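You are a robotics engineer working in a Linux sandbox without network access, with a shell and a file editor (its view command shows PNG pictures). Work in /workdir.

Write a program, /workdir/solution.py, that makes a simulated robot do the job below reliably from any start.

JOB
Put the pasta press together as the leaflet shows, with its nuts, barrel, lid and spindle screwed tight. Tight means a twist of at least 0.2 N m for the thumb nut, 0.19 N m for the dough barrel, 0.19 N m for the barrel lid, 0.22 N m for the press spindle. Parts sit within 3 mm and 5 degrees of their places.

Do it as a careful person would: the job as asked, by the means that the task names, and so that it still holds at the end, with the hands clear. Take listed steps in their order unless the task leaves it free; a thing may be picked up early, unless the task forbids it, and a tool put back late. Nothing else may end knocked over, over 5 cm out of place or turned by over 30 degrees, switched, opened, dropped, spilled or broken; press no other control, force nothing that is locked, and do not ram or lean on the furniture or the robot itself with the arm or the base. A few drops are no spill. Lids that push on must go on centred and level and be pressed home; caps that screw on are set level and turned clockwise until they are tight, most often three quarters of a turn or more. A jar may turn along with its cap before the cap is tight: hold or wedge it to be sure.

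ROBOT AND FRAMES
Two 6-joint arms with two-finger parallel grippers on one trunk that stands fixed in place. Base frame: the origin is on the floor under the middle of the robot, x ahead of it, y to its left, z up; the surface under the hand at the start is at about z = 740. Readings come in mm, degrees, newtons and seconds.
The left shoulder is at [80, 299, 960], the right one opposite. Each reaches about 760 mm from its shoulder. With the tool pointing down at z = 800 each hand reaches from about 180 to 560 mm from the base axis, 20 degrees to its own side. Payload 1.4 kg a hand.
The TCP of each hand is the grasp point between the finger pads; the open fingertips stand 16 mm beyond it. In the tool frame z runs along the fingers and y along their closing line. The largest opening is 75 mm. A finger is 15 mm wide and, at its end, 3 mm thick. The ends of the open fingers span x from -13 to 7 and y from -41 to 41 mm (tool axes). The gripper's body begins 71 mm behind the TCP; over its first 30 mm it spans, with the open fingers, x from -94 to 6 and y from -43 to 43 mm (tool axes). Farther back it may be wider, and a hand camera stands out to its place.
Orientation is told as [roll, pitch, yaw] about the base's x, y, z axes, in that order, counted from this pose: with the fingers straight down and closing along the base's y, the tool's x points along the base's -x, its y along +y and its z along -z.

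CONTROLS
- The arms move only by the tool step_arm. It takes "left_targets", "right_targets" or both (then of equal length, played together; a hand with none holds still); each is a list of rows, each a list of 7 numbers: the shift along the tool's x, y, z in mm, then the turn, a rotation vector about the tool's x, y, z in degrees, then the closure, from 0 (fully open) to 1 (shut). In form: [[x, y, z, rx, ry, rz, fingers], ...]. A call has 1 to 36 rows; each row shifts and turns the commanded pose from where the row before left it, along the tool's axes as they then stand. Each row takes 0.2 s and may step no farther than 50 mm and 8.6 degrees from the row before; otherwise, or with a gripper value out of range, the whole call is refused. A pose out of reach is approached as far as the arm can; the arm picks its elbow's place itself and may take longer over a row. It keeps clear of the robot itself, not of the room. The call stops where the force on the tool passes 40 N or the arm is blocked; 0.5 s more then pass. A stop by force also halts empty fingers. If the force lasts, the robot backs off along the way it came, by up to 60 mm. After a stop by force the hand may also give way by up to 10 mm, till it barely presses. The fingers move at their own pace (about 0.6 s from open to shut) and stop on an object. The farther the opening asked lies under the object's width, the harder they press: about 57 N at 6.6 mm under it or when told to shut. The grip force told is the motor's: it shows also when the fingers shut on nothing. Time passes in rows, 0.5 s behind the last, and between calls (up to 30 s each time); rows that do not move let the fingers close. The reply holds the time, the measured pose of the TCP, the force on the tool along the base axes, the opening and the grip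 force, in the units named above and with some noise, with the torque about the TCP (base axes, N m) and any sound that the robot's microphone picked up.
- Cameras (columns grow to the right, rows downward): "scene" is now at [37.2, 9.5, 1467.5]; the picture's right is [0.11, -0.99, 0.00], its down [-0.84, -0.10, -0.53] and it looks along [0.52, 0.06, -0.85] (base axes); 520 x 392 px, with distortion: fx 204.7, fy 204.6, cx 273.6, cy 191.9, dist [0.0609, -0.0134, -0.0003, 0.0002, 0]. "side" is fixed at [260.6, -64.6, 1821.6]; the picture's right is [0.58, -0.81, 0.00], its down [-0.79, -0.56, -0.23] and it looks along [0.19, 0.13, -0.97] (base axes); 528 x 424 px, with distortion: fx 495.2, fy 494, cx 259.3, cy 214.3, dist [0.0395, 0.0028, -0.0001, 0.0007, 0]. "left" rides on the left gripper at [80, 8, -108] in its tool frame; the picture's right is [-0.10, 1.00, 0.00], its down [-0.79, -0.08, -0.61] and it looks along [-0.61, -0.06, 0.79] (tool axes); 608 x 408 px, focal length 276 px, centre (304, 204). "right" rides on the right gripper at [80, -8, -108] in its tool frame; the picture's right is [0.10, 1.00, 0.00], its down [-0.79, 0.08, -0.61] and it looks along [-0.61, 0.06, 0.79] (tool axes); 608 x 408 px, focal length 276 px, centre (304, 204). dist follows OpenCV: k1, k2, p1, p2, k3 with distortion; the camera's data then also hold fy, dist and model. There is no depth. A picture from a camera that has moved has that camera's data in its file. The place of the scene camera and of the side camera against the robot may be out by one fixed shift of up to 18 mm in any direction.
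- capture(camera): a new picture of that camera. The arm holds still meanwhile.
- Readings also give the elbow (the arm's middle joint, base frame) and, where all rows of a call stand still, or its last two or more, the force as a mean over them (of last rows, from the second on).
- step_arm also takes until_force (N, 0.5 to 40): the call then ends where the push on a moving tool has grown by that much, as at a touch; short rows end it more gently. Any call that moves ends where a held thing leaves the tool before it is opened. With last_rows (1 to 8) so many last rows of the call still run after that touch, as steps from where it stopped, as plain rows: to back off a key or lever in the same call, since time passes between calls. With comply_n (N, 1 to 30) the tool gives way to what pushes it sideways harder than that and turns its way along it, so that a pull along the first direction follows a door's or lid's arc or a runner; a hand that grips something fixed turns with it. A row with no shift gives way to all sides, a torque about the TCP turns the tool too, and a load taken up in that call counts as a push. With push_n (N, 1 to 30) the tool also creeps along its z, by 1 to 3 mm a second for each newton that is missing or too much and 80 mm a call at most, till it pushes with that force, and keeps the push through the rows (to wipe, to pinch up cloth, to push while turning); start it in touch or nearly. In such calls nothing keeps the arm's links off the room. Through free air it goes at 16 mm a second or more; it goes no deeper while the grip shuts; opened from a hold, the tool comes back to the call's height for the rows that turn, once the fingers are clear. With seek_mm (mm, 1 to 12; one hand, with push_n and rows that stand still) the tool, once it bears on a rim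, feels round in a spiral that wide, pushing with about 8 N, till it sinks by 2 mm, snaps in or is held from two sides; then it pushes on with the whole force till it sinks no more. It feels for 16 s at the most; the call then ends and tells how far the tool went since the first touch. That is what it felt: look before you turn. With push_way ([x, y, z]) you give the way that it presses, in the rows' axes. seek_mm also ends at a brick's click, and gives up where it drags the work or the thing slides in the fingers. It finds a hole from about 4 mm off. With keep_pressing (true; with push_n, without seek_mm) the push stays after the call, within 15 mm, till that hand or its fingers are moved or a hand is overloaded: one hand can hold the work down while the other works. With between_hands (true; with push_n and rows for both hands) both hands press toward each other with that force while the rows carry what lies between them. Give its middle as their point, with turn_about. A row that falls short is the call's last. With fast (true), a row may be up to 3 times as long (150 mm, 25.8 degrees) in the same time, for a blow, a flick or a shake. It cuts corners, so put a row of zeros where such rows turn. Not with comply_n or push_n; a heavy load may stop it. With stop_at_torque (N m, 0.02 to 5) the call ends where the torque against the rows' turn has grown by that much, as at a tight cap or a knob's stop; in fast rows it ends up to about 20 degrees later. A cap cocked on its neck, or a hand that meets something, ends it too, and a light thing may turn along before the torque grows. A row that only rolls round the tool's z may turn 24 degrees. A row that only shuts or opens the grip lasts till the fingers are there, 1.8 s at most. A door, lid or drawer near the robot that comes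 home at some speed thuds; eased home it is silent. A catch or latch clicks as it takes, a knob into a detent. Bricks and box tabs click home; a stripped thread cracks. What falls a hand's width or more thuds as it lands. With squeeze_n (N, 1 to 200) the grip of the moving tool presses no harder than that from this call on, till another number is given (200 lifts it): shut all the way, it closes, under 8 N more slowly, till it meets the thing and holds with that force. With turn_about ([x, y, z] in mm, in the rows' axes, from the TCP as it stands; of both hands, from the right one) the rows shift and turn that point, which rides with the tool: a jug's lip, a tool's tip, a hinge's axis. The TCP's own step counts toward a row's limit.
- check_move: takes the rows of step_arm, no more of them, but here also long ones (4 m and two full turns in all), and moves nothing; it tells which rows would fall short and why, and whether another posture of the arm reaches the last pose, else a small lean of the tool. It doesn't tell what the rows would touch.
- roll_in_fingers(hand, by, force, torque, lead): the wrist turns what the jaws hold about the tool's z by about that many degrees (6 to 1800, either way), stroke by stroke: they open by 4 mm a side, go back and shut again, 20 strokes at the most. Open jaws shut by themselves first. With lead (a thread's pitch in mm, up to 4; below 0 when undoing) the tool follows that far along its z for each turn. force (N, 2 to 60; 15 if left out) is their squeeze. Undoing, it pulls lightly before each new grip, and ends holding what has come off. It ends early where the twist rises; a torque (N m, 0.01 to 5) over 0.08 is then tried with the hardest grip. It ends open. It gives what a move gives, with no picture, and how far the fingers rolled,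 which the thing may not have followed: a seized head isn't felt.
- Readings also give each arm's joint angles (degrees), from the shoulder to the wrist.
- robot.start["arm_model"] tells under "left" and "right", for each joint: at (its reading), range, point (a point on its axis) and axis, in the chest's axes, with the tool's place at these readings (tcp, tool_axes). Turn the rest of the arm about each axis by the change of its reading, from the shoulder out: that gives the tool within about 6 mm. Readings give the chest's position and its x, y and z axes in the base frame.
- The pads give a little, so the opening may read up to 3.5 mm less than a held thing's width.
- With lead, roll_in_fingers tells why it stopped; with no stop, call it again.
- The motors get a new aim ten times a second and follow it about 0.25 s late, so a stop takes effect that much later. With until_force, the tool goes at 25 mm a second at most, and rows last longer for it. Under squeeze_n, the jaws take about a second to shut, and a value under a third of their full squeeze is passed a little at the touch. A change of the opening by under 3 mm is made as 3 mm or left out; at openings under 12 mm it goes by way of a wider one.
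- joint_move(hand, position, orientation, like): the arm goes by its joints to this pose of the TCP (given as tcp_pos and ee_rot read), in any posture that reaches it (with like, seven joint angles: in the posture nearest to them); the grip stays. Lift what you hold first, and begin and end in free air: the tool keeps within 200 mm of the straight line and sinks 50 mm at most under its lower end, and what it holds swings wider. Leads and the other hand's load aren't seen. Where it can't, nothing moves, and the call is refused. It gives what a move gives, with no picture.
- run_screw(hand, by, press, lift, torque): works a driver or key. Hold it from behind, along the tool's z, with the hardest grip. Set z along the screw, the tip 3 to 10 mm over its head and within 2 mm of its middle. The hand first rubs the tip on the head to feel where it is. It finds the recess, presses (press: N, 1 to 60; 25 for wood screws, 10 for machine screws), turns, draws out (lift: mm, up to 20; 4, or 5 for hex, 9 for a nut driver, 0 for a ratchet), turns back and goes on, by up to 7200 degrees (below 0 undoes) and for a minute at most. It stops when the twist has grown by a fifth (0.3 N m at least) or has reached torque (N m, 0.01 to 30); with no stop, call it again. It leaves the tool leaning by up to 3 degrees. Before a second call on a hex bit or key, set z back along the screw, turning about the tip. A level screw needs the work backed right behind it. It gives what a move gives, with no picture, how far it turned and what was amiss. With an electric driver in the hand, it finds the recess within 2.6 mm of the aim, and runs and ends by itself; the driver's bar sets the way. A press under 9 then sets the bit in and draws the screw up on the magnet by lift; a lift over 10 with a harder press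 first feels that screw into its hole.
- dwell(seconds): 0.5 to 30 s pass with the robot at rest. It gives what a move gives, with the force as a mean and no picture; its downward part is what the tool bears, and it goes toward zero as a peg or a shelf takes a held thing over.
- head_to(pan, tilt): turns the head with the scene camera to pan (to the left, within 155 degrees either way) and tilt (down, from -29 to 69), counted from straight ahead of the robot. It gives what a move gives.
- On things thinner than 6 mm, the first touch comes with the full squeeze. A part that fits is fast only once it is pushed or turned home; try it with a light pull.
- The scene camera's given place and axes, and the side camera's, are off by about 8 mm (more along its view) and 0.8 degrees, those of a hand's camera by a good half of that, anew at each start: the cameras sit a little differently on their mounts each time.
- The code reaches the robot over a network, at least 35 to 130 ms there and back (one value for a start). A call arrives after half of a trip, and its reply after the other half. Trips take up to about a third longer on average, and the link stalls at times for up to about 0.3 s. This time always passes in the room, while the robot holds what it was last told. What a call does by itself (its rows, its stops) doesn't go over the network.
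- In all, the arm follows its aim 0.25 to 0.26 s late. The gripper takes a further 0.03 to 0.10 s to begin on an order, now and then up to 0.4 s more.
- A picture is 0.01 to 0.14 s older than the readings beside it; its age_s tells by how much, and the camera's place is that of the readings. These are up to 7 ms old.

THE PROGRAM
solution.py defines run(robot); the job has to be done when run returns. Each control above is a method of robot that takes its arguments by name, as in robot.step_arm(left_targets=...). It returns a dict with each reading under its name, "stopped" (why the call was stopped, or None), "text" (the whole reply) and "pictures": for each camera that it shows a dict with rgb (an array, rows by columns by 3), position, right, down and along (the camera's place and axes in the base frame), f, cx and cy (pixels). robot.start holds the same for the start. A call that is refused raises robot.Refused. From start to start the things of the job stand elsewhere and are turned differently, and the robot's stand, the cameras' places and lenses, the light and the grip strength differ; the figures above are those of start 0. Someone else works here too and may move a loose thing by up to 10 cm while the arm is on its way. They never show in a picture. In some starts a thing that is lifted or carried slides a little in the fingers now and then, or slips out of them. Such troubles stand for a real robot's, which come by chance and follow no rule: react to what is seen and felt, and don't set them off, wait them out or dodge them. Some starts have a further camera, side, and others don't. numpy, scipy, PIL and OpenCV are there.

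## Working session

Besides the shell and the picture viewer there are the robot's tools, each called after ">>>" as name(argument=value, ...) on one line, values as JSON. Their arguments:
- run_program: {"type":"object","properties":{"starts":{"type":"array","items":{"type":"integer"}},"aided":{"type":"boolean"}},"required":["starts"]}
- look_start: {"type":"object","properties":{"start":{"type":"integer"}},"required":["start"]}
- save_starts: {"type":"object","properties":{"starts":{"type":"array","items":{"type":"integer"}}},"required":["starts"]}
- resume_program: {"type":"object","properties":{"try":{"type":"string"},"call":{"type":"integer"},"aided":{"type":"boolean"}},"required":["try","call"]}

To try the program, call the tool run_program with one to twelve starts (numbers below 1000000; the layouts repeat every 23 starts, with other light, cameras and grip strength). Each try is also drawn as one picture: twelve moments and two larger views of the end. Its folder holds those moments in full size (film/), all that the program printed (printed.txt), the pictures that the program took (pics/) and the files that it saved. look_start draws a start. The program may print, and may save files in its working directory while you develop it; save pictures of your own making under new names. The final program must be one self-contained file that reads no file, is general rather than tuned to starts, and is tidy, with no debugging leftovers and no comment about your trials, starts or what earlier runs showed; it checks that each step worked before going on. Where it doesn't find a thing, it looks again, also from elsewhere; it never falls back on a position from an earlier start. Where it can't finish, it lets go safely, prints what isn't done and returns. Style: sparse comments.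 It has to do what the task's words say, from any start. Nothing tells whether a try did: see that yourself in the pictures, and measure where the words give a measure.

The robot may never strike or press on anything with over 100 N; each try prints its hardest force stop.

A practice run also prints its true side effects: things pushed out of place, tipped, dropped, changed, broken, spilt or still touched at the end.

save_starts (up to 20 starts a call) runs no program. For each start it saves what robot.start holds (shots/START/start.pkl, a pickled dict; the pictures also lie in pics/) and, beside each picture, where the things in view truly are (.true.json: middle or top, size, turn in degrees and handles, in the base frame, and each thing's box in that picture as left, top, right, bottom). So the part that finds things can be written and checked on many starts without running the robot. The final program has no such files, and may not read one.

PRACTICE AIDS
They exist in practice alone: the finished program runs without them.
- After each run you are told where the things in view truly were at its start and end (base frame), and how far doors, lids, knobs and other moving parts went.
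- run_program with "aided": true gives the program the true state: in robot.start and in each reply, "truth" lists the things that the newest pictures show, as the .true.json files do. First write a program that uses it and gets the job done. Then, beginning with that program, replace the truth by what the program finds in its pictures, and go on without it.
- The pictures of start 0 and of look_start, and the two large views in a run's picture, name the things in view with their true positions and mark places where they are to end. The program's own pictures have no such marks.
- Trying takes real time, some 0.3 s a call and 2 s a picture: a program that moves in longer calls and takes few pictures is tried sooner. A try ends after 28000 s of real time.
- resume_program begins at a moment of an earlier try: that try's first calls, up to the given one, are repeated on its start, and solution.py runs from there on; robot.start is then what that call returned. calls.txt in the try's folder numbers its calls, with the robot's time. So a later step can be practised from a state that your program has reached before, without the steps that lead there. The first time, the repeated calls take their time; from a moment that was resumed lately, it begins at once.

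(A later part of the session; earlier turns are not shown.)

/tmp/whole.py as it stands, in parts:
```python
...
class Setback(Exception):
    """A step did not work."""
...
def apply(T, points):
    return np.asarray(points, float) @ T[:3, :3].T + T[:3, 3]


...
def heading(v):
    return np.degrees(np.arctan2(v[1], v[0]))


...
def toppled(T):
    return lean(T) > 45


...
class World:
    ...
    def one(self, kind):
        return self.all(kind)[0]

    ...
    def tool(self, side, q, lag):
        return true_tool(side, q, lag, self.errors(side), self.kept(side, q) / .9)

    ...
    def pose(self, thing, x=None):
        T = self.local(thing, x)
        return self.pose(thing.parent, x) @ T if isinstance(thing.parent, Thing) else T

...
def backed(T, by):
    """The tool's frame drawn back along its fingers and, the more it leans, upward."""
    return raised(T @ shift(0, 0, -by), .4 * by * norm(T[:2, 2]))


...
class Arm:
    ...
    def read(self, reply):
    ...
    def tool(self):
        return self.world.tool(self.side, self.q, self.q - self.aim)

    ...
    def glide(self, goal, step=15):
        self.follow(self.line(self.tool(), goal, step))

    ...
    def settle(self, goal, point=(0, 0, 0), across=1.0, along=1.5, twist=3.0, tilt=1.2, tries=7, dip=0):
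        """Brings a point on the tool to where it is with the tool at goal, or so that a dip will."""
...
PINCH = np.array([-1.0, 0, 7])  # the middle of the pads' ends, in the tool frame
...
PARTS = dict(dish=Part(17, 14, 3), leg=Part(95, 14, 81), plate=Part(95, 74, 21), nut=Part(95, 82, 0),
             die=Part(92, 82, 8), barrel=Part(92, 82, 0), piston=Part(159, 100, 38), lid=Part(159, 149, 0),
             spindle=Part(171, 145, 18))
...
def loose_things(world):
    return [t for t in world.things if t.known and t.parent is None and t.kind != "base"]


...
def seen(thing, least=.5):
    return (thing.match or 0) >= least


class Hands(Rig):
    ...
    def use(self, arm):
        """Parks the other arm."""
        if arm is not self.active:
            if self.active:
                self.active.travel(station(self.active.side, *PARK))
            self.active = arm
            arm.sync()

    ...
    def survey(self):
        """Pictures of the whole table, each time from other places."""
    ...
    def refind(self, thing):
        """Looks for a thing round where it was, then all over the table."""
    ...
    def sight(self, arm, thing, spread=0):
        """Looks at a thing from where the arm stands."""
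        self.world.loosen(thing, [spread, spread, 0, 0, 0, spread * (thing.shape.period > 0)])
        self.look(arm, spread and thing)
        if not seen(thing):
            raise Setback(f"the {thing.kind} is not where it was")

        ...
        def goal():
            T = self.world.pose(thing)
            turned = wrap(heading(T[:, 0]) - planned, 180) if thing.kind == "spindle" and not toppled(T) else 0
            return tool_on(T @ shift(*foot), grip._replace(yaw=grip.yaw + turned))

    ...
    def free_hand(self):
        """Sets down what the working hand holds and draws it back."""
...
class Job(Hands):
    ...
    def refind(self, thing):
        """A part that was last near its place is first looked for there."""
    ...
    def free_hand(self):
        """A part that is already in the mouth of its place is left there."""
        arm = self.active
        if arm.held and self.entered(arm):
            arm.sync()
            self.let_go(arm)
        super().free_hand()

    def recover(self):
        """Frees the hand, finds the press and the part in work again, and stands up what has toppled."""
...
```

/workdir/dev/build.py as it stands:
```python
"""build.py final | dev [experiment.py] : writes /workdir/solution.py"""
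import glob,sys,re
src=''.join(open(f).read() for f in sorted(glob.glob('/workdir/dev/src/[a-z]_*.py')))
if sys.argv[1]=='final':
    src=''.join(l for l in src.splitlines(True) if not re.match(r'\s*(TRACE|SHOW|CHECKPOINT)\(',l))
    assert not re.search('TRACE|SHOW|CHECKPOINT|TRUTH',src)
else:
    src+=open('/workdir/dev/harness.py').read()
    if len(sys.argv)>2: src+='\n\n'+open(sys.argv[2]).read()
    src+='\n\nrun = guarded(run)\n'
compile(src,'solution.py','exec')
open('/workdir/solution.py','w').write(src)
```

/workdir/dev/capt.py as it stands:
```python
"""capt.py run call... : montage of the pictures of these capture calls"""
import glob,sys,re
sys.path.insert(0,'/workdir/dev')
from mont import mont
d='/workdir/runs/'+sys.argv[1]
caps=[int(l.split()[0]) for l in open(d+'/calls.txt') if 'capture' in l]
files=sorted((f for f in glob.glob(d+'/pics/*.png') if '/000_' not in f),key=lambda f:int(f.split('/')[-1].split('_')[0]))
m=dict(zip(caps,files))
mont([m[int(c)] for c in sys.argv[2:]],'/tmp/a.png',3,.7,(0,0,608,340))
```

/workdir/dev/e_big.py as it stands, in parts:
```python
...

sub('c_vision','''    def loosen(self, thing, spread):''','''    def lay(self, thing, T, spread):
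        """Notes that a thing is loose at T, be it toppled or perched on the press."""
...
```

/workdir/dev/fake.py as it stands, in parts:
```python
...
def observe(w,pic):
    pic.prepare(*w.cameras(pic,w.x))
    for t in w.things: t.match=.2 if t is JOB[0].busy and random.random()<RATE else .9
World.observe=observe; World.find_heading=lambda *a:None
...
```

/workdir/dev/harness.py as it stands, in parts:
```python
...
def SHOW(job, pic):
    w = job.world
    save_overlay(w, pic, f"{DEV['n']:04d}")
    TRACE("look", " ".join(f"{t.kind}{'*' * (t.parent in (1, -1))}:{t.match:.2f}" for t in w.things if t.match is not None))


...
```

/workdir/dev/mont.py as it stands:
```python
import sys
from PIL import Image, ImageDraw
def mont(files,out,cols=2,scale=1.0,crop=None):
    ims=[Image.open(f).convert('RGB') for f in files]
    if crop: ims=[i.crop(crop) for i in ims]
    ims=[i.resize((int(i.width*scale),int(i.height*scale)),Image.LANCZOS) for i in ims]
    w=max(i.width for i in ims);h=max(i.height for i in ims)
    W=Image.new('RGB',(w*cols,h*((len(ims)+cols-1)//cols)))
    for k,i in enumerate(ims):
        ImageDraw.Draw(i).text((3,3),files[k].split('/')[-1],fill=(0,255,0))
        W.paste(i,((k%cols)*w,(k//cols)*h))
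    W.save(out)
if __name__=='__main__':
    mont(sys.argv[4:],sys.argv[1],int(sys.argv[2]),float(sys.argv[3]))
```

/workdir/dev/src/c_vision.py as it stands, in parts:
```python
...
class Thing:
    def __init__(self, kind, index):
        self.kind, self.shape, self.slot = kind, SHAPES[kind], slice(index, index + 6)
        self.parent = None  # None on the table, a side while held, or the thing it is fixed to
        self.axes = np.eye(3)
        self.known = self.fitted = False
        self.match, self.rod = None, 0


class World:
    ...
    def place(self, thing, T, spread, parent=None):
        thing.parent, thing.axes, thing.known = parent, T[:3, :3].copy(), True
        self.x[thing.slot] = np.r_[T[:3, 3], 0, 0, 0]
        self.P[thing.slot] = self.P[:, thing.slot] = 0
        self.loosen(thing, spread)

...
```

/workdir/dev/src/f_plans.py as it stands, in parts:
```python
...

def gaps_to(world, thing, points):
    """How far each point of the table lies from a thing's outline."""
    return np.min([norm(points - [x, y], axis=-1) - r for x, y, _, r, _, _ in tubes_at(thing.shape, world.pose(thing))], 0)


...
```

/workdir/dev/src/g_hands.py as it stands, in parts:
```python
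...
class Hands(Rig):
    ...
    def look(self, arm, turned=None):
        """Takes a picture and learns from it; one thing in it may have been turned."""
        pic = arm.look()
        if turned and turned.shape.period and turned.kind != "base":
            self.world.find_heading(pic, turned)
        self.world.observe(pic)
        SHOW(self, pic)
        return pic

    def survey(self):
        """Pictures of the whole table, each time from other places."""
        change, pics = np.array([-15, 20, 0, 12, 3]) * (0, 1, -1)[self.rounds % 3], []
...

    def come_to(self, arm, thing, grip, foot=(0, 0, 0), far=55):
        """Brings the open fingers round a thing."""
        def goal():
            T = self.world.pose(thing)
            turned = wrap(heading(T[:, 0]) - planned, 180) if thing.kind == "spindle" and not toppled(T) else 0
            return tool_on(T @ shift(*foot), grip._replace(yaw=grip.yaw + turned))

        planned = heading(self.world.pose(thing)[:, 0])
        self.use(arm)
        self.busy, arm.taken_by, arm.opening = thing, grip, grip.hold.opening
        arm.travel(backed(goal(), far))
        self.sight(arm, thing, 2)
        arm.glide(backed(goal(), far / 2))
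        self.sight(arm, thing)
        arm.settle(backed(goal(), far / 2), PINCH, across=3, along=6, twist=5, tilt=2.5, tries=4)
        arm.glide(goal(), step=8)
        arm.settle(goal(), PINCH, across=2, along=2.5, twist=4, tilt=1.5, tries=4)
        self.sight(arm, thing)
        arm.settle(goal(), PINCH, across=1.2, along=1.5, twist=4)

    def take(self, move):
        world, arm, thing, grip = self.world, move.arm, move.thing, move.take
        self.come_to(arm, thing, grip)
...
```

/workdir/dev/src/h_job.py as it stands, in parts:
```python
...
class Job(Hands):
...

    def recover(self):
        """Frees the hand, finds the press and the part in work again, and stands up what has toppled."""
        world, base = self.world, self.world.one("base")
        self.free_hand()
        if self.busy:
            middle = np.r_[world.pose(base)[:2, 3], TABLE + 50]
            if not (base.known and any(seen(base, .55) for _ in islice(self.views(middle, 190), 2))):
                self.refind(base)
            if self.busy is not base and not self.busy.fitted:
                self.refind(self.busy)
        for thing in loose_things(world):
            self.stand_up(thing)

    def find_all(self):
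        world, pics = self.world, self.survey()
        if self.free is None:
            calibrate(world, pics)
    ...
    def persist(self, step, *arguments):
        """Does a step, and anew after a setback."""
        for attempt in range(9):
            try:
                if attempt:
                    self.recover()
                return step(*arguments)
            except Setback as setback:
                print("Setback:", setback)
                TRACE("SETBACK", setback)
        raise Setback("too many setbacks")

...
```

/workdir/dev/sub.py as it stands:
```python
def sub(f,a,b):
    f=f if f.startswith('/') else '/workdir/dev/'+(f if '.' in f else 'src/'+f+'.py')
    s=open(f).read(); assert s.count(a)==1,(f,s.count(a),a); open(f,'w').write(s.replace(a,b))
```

```bash
cd /workdir/runs; grep -B22 -A4 "#277 take" 039_start119/out.txt | cut -c1-170; echo; grep -B12 -A3 "#559 take" 037_start106/out.txt | cut -c1-170; echo; grep -B12 -A3 "#283 take" 037_start107/out.txt | cut -c1-170;  echo; grep -B12 -A3 "#421 take" 039_start119/out.txt | cut -c1-170
```

```text
393s #257 slide [ -0.06  -0.04 -69.23] [ 0.23  1.15  1.17 -1.9   0.99  0.74]
394s #258 slide [  0.09  -0.45 -77.79] [-0.17  1.38  0.99 -1.84  0.84 -0.96]
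396s #259 slide [ -0.41   0.48 -78.95] [ 0.15  1.39  0.7  -1.35 -0.88 -0.08]
397s #260 home [ -0.8   -0.01 -80.45] [ 0.07  1.59 -0.04 -0.17 -0.1  -0.03]
401s #263 CHECKPOINT inserted
401s #264 look base:0.85 dish:0.97 leg:0.90 leg:0.96 plate:0.93 nut:0.94 barrel:0.85 lid:0.99 spindle:0.93
401s #264 CHECK leg 0.9 [-57.25 -32.23  14.  ] 0.41 truth (355,-18 z14-74 yaw-9 tilt0) (312,87 z14-74 yaw-15 tilt0) (303,22 z0-95 yaw-128 tilt0)
401s #264 FITTED leg 0.9 [-57.16 -33.    14.  ] truth (355,-18 z14-74 yaw-9 tilt0) (312,87 z14-74 yaw-15 tilt0) (303,22 z0-95 yaw-128 tilt0)
401s #264 CHECKPOINT leg
401s #264 INSERT leg 0 0.26 right Grip(yaw=-5.632807759822104, tilt=20, hold=Hold(pinch=48, width=21.8, opening=44, wall=0, short=0)) Grip(yaw=83.77646664633151, tilt=20,
405s #266 look leg:0.82 plate:0.96 holder:0.97
406s #268 look leg:0.66 plate:0.97 holder:0.90
406s #268 settle [ 1.5  -0.84 -1.95  0.   -0.15 -0.27]
408s #269 settle [ 0.96 -1.31 -2.14 -0.27 -0.1  -0.27]
408s #270 look leg:0.78 plate:0.98 holder:0.93
408s #270 settle [ 1.22 -1.45 -2.12 -0.32 -0.2  -0.29]
410s #271 settle [-4.36 -0.42 -2.31 -0.15  0.87 -0.24]
411s #272 settle [ 0.26 -0.06 -1.68 -0.03 -0.11 -0.04]
412s #273 settle [-1.33 -0.62 -1.82 -0.    0.21 -0.18]
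414s #274 settle [ 5.53 -2.65  4.84 -0.03 -1.16 -0.28]
416s #275 settle [ 1.12  0.67  2.38  0.09 -0.04  0.32]
417s #276 settle [ 6.64  0.24  7.97 -0.19 -1.09  0.37]
419s #277 take leg pinch at [-0.55  0.74  5.66] lean [ 0.05 -0.47 -0.18]
420s #278 gap 20.7 55.8
421s #280 look leg*:0.74 plate:0.98
421s #280 held 0.74 [15.36  0.06 50.65] [-0.15 -0.39  0.05] 20.7 truth (609,-356 z31-91 yaw-138 tilt0) (355,-18 z14-74 yaw-9 tilt0) (312,87 z14-74 yaw-15 tilt0)
427s #282 look base:0.85 dish:0.98 leg:0.83 leg:0.95 leg*:0.92 piston:0.90 lid:0.98

1065s #549 look barrel:0.71
1065s #549 settle [-4.3  -0.04 -4.46  0.49  1.13 -0.03]
1067s #550 settle [ 0.37  0.54  2.66  0.21 -0.06  0.3 ]
1069s #551 settle [ 0.84 -1.24  0.76 -0.27 -0.39 -0.02]
1069s #552 look barrel:0.69
1069s #552 settle [ 1.61 -2.56  2.52 -0.28 -0.38 -0.02]
1071s #553 settle [ 4.08  0.51 10.16 -0.35 -0.9   0.47]
1073s #554 settle [ 2.31 -0.99  0.94 -0.27 -0.28  0.  ]
1074s #555 settle [ 1.06 -1.13  5.67 -0.21 -0.31 -0.17]
1075s #556 settle [ 0.66  0.3  -3.39 -0.01  0.16 -0.04]
1076s #557 settle [-0.38  1.09 -1.61  0.01  0.15 -0.03]
1078s #558 settle [-1.24 -0.31 -7.14  0.    0.59 -0.31]
1078s #559 take barrel pinch at [-3.71  1.03  5.1 ] lean [-0.06  0.39 -0.06]
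1080s #560 gap 57.4 50.8
1082s #562 look barrel*:0.80
1082s #562 held 0.89 [30.34  0.01 54.58] [-0.29  1.36 -0.39] 57.4 truth (660,47 z30-107 yaw38 tilt0)

414s #271 settle [ 1.49  4.14 -3.75  0.29  0.13  0.58]
415s #272 settle [-1.57 -4.12 -0.45 -0.19  0.27 -0.7 ]
416s #273 settle [ 2.14  2.21 -0.35  0.04 -0.53  0.45]
418s #274 settle [ -8.29   1.65 -19.93   0.93   1.92  -0.34]
420s #276 look leg:0.90 barrel:0.99
420s #276 settle [ 1.45  1.46  6.63 -0.27 -0.26  0.03]
421s #277 settle [ 2.9  -0.93  5.27 -0.64 -0.47 -0.59]
423s #278 settle [ 2.14 -0.09  3.37 -0.35 -0.11 -0.59]
425s #279 settle [-1.12 -0.46 -3.18  0.05  0.69 -0.77]
427s #280 settle [ 2.58 -1.06  2.02 -0.37 -0.52 -0.38]
428s #281 settle [-1.17 -0.43 -2.69  0.11  0.38 -0.4 ]
430s #282 settle [ 2.9  -1.62  4.9  -0.47 -0.41 -0.39]
432s #283 take leg pinch at [-6.16 -0.74  5.22] lean [-0.01  0.09  0.12]
434s #284 gap 20.9 56.9
436s #286 look leg*:1.00 barrel:0.85
436s #286 held 1.0 [32.51 -0.06 31.89] [ 0.12 -0.42 -0.18] 20.9 truth (381,-23 z14-74 yaw-51 tilt0) (704,42 z33-93 yaw-10 tilt0) (315,-116 z14-74 yaw69 tilt0)

657s #409 settle [-0.46  0.52 -2.84  0.04 -0.01  0.2 ]
658s #410 settle [ 3.16  1.2   5.21  0.24 -0.68  0.09]
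660s #411 settle [-4.81 -1.3  -3.14 -0.36  1.04  0.14]
661s #412 settle [ 0.91  0.66 -3.33  0.01 -0.1   0.19]
662s #414 look nut:0.85 spindle:0.84
662s #414 settle [-5.1  -1.45 -7.29 -0.53  1.03  0.12]
664s #415 settle [ 0.67 -1.04  4.62  0.07 -0.66 -0.1 ]
666s #416 settle [-1.12 -1.48 -1.78  0.05  0.09  0.03]
668s #417 settle [ 2.   -0.04  1.32  0.41 -0.67 -0.  ]
670s #418 settle [-1.95 -0.04 -1.71  0.06  0.2   0.19]
671s #419 settle [-2.6   0.15 -3.76 -0.14  0.3   0.3 ]
673s #420 settle [ 4.14  0.16  2.59  0.17 -1.17  0.09]
674s #421 take nut pinch at [-1.75 -1.53  5.05] lean [-0.11  0.51  0.09]
675s #422 gap 25.8 56.0
676s #424 look nut*:0.93 spindle:0.92
676s #424 held 0.93 [-2.41  0.2  18.64] [-0.36  0.71 -0.01] 25.8 truth (526,-156 z32-46 yaw-43 tilt0) (356,-18 z82-96 yaw119 tilt0)
```

```bash
cd /workdir/dev; cat > e.py <<'E'
from sub import sub
sub('c_vision','''        self.match, self.rod = None, 0
''','''        self.match, self.rod = None, 0
        self.misses, self.patience = 0, 2  # pictures in a row that fail to show it, and how many it takes to count
''')
sub('c_vision','''        thing.parent, thing.axes, thing.known = parent, T[:3, :3].copy(), True
''','''        thing.parent, thing.axes, thing.known, thing.misses = parent, T[:3, :3].copy(), True, 0
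''')
sub('f_plans','''def gaps_to(world, thing, points):''','''def strays(world):
    """The loose parts that have gone from their places."""
    return [t for t in loose_things(world) if t.kind in PARTS and t.misses >= t.patience]


def gaps_to(world, thing, points):''')
sub('g_hands','''        self.world.observe(pic)
        SHOW(self, pic)
''','''        self.world.observe(pic)
        for thing in self.world.things:
            if thing.match is not None:
                thing.misses = 0 if seen(thing) else thing.misses + 1
        SHOW(self, pic)
''')
sub('g_hands','''    def come_to(self, arm, thing, grip, foot=(0, 0, 0), far=55):''','''    def check_table(self):
        """A part that has been moved may now stand in the hand's way."""
        if gone := strays(self.world):
            raise Setback(f"the {gone[0].kind} is no longer seen on the table")

    def come_to(self, arm, thing, grip, foot=(0, 0, 0), far=55):''')
sub('g_hands','''        planned = heading(self.world.pose(thing)[:, 0])
        self.use(arm)
''','''        planned = heading(self.world.pose(thing)[:, 0])
        self.check_table()
        self.use(arm)
''')
sub('g_hands','''        arm.glide(backed(goal(), far / 2))
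        self.sight(arm, thing)
''','''        arm.glide(backed(goal(), far / 2))
        self.sight(arm, thing)
        self.check_table()
''')
sub('g_hands','''        arm.settle(goal(), PINCH, across=1.2, along=1.5, twist=4)
''','''        arm.settle(goal(), PINCH, across=1.2, along=1.5, twist=4)
        if norm(apply(arm.tool(), PINCH) - apply(goal(), PINCH)) > 9:
            raise Setback(f"the fingers do not get to the {thing.kind}")
''')
sub('h_job','''    def recover(self):
        """Frees the hand, finds the press and the part in work again, and stands up what has toppled."""
        world, base = self.world, self.world.one("base")
        self.free_hand()
        if self.busy:
''','''    def recover(self, thorough):
        """Frees the hand, finds the press, the part in work and moved parts again, and stands up what has toppled."""
        world, base = self.world, self.world.one("base")
        self.free_hand()
        if self.busy:
''')
sub('h_job','''                self.refind(self.busy)
        for thing in loose_things(world):''','''                self.refind(self.busy)
            if thorough:
                self.survey()
        for thing in strays(world):
            thing.patience *= 2
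            self.refind(thing)
        for thing in loose_things(world):''')
sub('h_job','''                    self.recover()''','''                    self.recover(attempt % 3 == 0)''')
f=open('fake.py').read()
f=f.replace("t.match=.2 if t is JOB[0].busy and random.random()<RATE else .9","t.match=.2 if random.random()<RATE*(1 if t is JOB[0].busy else 1.5*(t.parent is None and t.kind!='base')) else .9")
open('fake.py','w').write(f)
E
python e.py; python build.py final; python lint.py; (timeout 550 python fake.py 3 0.03 2>&1 | tail -15) & (timeout 550 python fake.py 11 0.05 2>&1 | tail -28 > /tmp/f2.txt); wait; echo; cat /tmp/f2.txt
```

```text
once: ['run']
attrs never read set()
long []
Setback: the leg is not where it was
Setback: the leg slipped out
Setback: the plate does not go in
Setback: the nut is not where it was
Setback: the die is not where it was
Setback: the barrel is not where it was
Setback: the fingers missed the barrel
Setback: the piston is not where it was
Setback: there is no way to stand the piston up
The pasta press is put together.
sim time 1979

Setback: the base is not where it was
Setback: the leg is not where it was
Setback: the nut is no longer seen on the table
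Setback: the leg is not where it was
Setback: the leg is not where it was
Setback: the leg slipped out
Setback: the die is not where it was
Setback: the barrel is not where it was
Setback: the piston is not where it was
Setback: the fingers missed the lid
Setback: the lid is not where it was
Setback: the spindle is not where it was
Setback: the spindle is not where it was
Setback: the spindle slipped out
The pasta press is put together.
sim time 1516
```

```bash
cd /workdir/runs; for s in 202 211; do echo $s; grep joint_move 040_start$s/calls.txt | awk '{printf "%s:%s ",$1,$2}'; echo; done; python /workdir/dev/mont.py /tmp/a.png 4 0.7 040_start202/film/0[0-7]*.png 040_start211/film/0[0-7]*.png
```

```text
202
1:0.8 3:3.5 5:7.3 27:40.9 52:111.5 95:182.0 184:303.9 328:548.9 385:683.7 394:697.6 451:841.4 523:948.5 621:1102.5 629:1116.2 699:1287.6 706:1294.5 
211
1:0.8 3:3.5 5:7.1 27:40.3 140:221.5 206:324.1 318:462.7 350:529.4 351:530.1 443:727.8 501:866.9 553:998.2 590:1044.4 605:1069.1 606:1069.9 677:1194.7 761:1318.3 769:1332.4 833:1496.4 840:1503.2 
```

View /tmp/a.png

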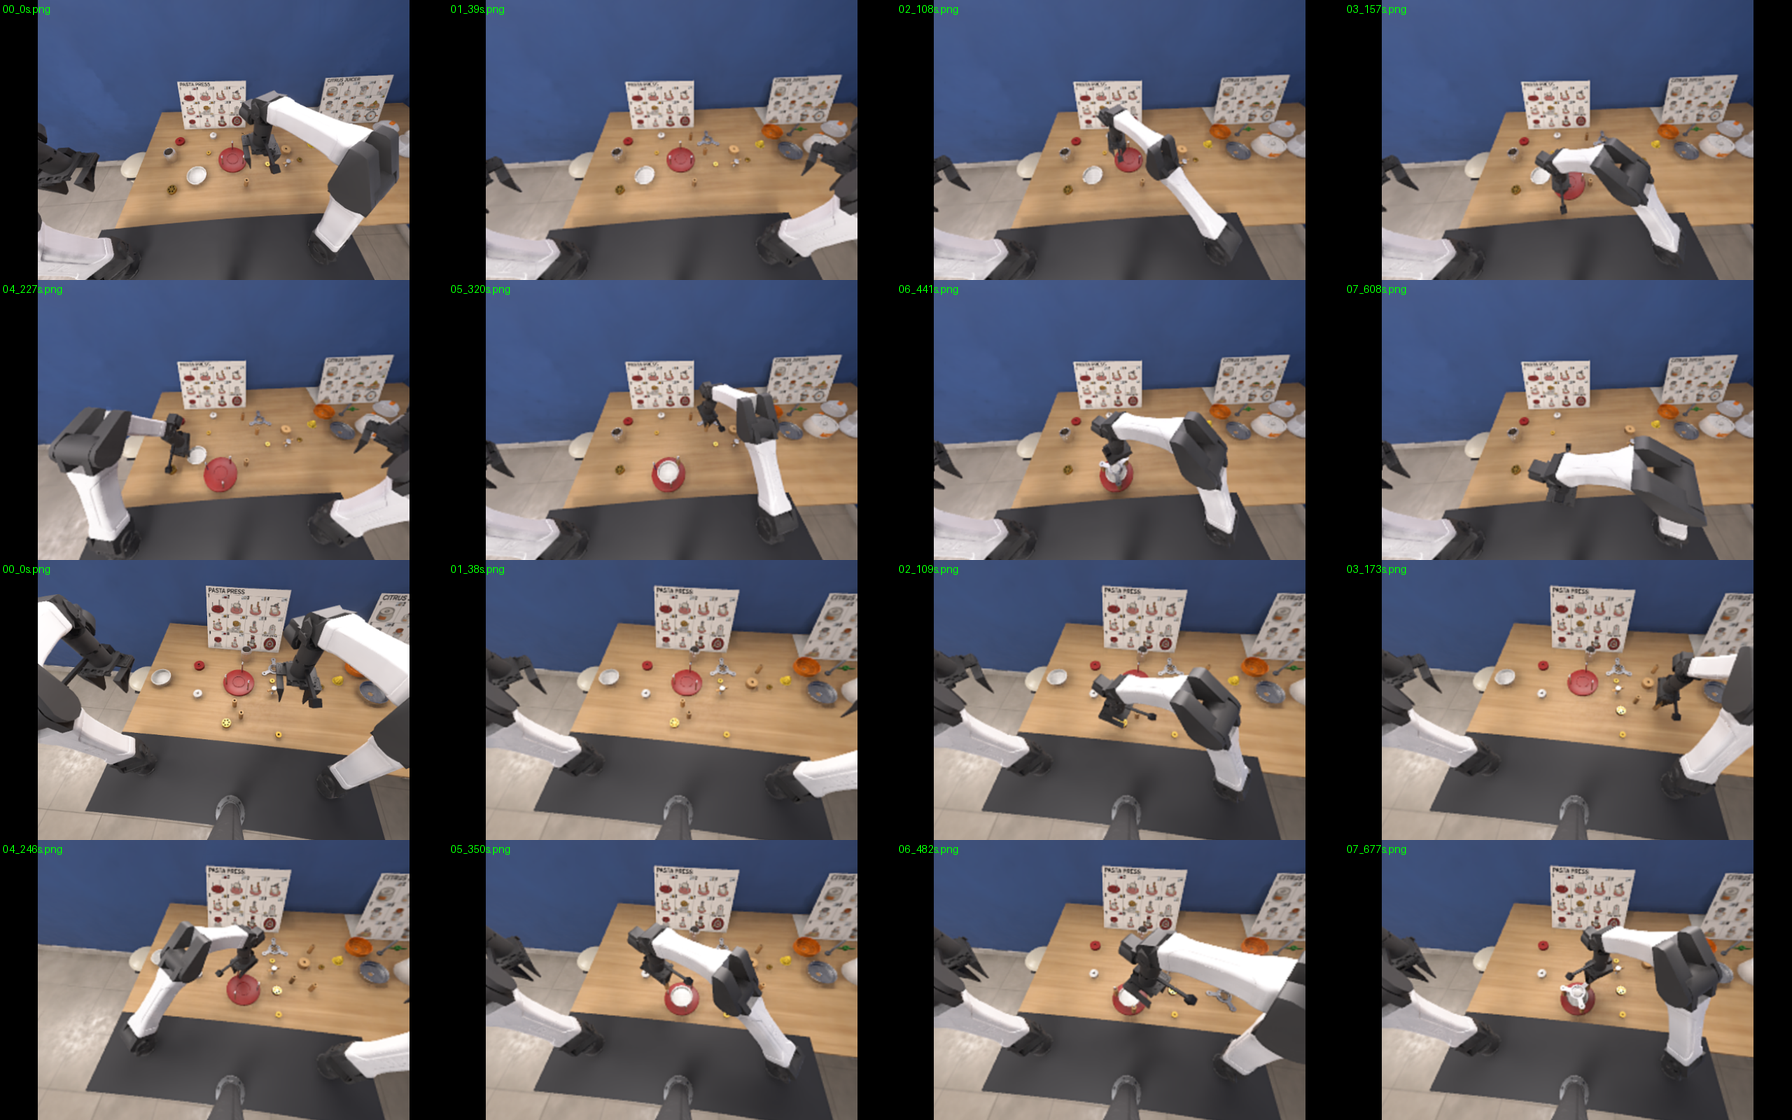

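```bash
cd /workdir/runs; awk '$1>=296 && $1<=352{printf "%s:%s:%s ", $1,$2,substr($4,1,1)}' 040_start211/calls.txt; echo;  awk '$1>=130 && $1<=150 || $1>=196 && $1<=215 {printf "%s:%s:%s ", $1,$2,substr($4,1,1)}' 040_start211/calls.txt; C=$(awk '$1>=305 && $1<=332 && $4=="capture"{print $1}' 040_start211/calls.txt | head -9); echo; echo $C; python /workdir/dev/capt.py 040_start211 $C
```

```text
296:433.1:s 297:434.5:s 298:435.7:s 299:436.9:s 300:437.8:s 301:439.2:s 302:441.0:s 303:441.1:c 304:447.0:s 305:447.0:c 306:448.6:s 307:448.7:c 308:450.3:s 309:450.4:c 310:451.4:s 311:452.4:s 312:453.4:s 313:455.1:s 314:456.7:s 315:456.8:c 316:460.8:s 317:460.9:c 318:462.7:j 319:469.6:s 320:469.6:c 321:471.1:s 322:472.5:s 323:473.5:s 324:474.7:s 325:476.5:s 326:476.5:c 327:482.2:s 328:482.3:c 329:488.6:s 330:488.7:c 331:496.5:s 332:497.5:s 333:497.6:c 334:504.3:s 335:504.4:c 336:507.4:s 337:507.5:c 338:513.6:s 339:513.6:c 340:520.1:s 341:520.1:c 342:521.5:s 343:521.6:c 344:523.2:s 345:523.3:c 346:525.0:s 347:526.4:s 348:526.5:c 349:528.6:s 350:529.4:j 351:530.1:j 352:531.1:s 
130:203.7:s 131:204.8:s 132:206.0:s 133:207.2:s 134:208.3:s 135:209.5:s 136:210.9:s 137:212.1:s 138:214.1:s 139:220.7:s 140:221.5:j 141:226.8:s 142:226.9:c 143:233.6:s 144:233.7:c 145:240.7:s 146:240.8:c 147:242.3:s 148:242.4:c 149:243.5:s 150:245.1:s 196:306.9:c 197:308.0:s 198:309.0:s 199:310.8:s 200:311.9:s 201:312.9:s 202:314.1:s 203:315.9:s 204:315.9:c 205:323.4:s 206:324.1:j 207:327.9:s 208:328.0:c 209:329.5:s 210:329.6:c 211:331.3:s 212:331.4:c 213:332.5:s 214:333.5:s 215:334.4:s 
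305 307 309 315 317 320 326 328 330
```

View /tmp/a.png

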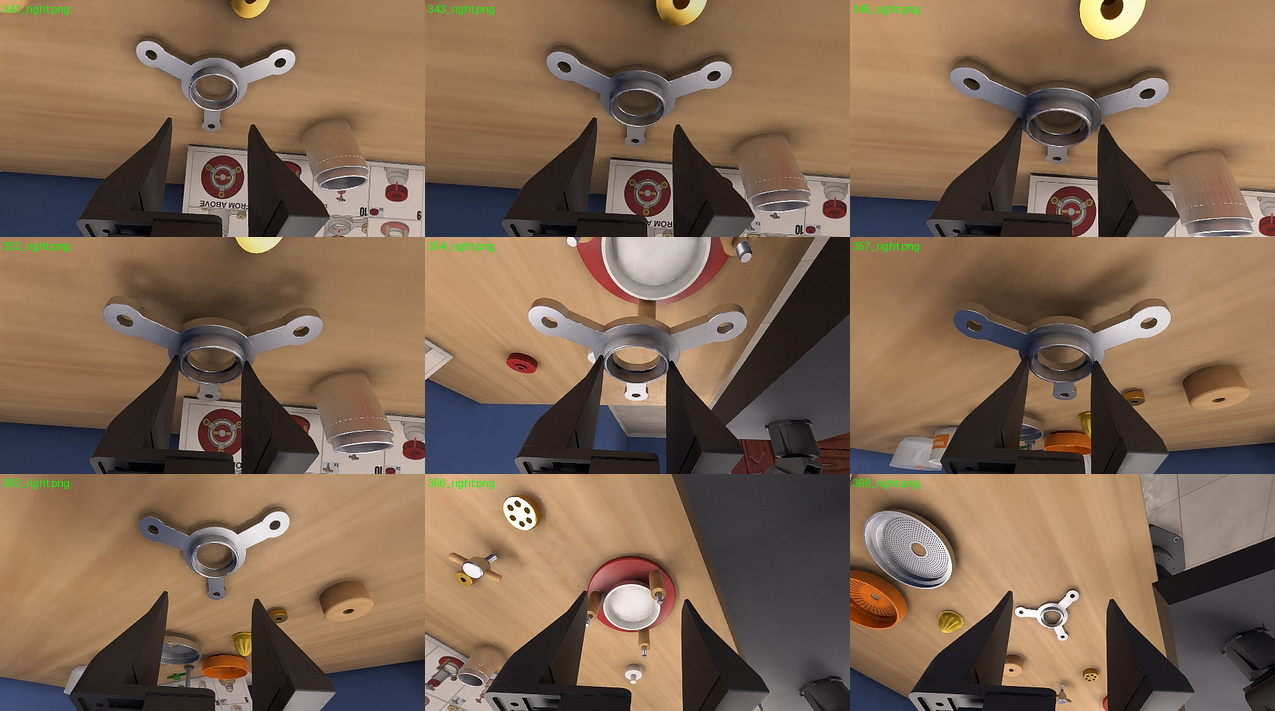

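```bash
cd /workdir/dev; python build.py dev; df -h /workdir | tail -1
```

```text
/dev/vda        252G   19G   63G  24% /
```

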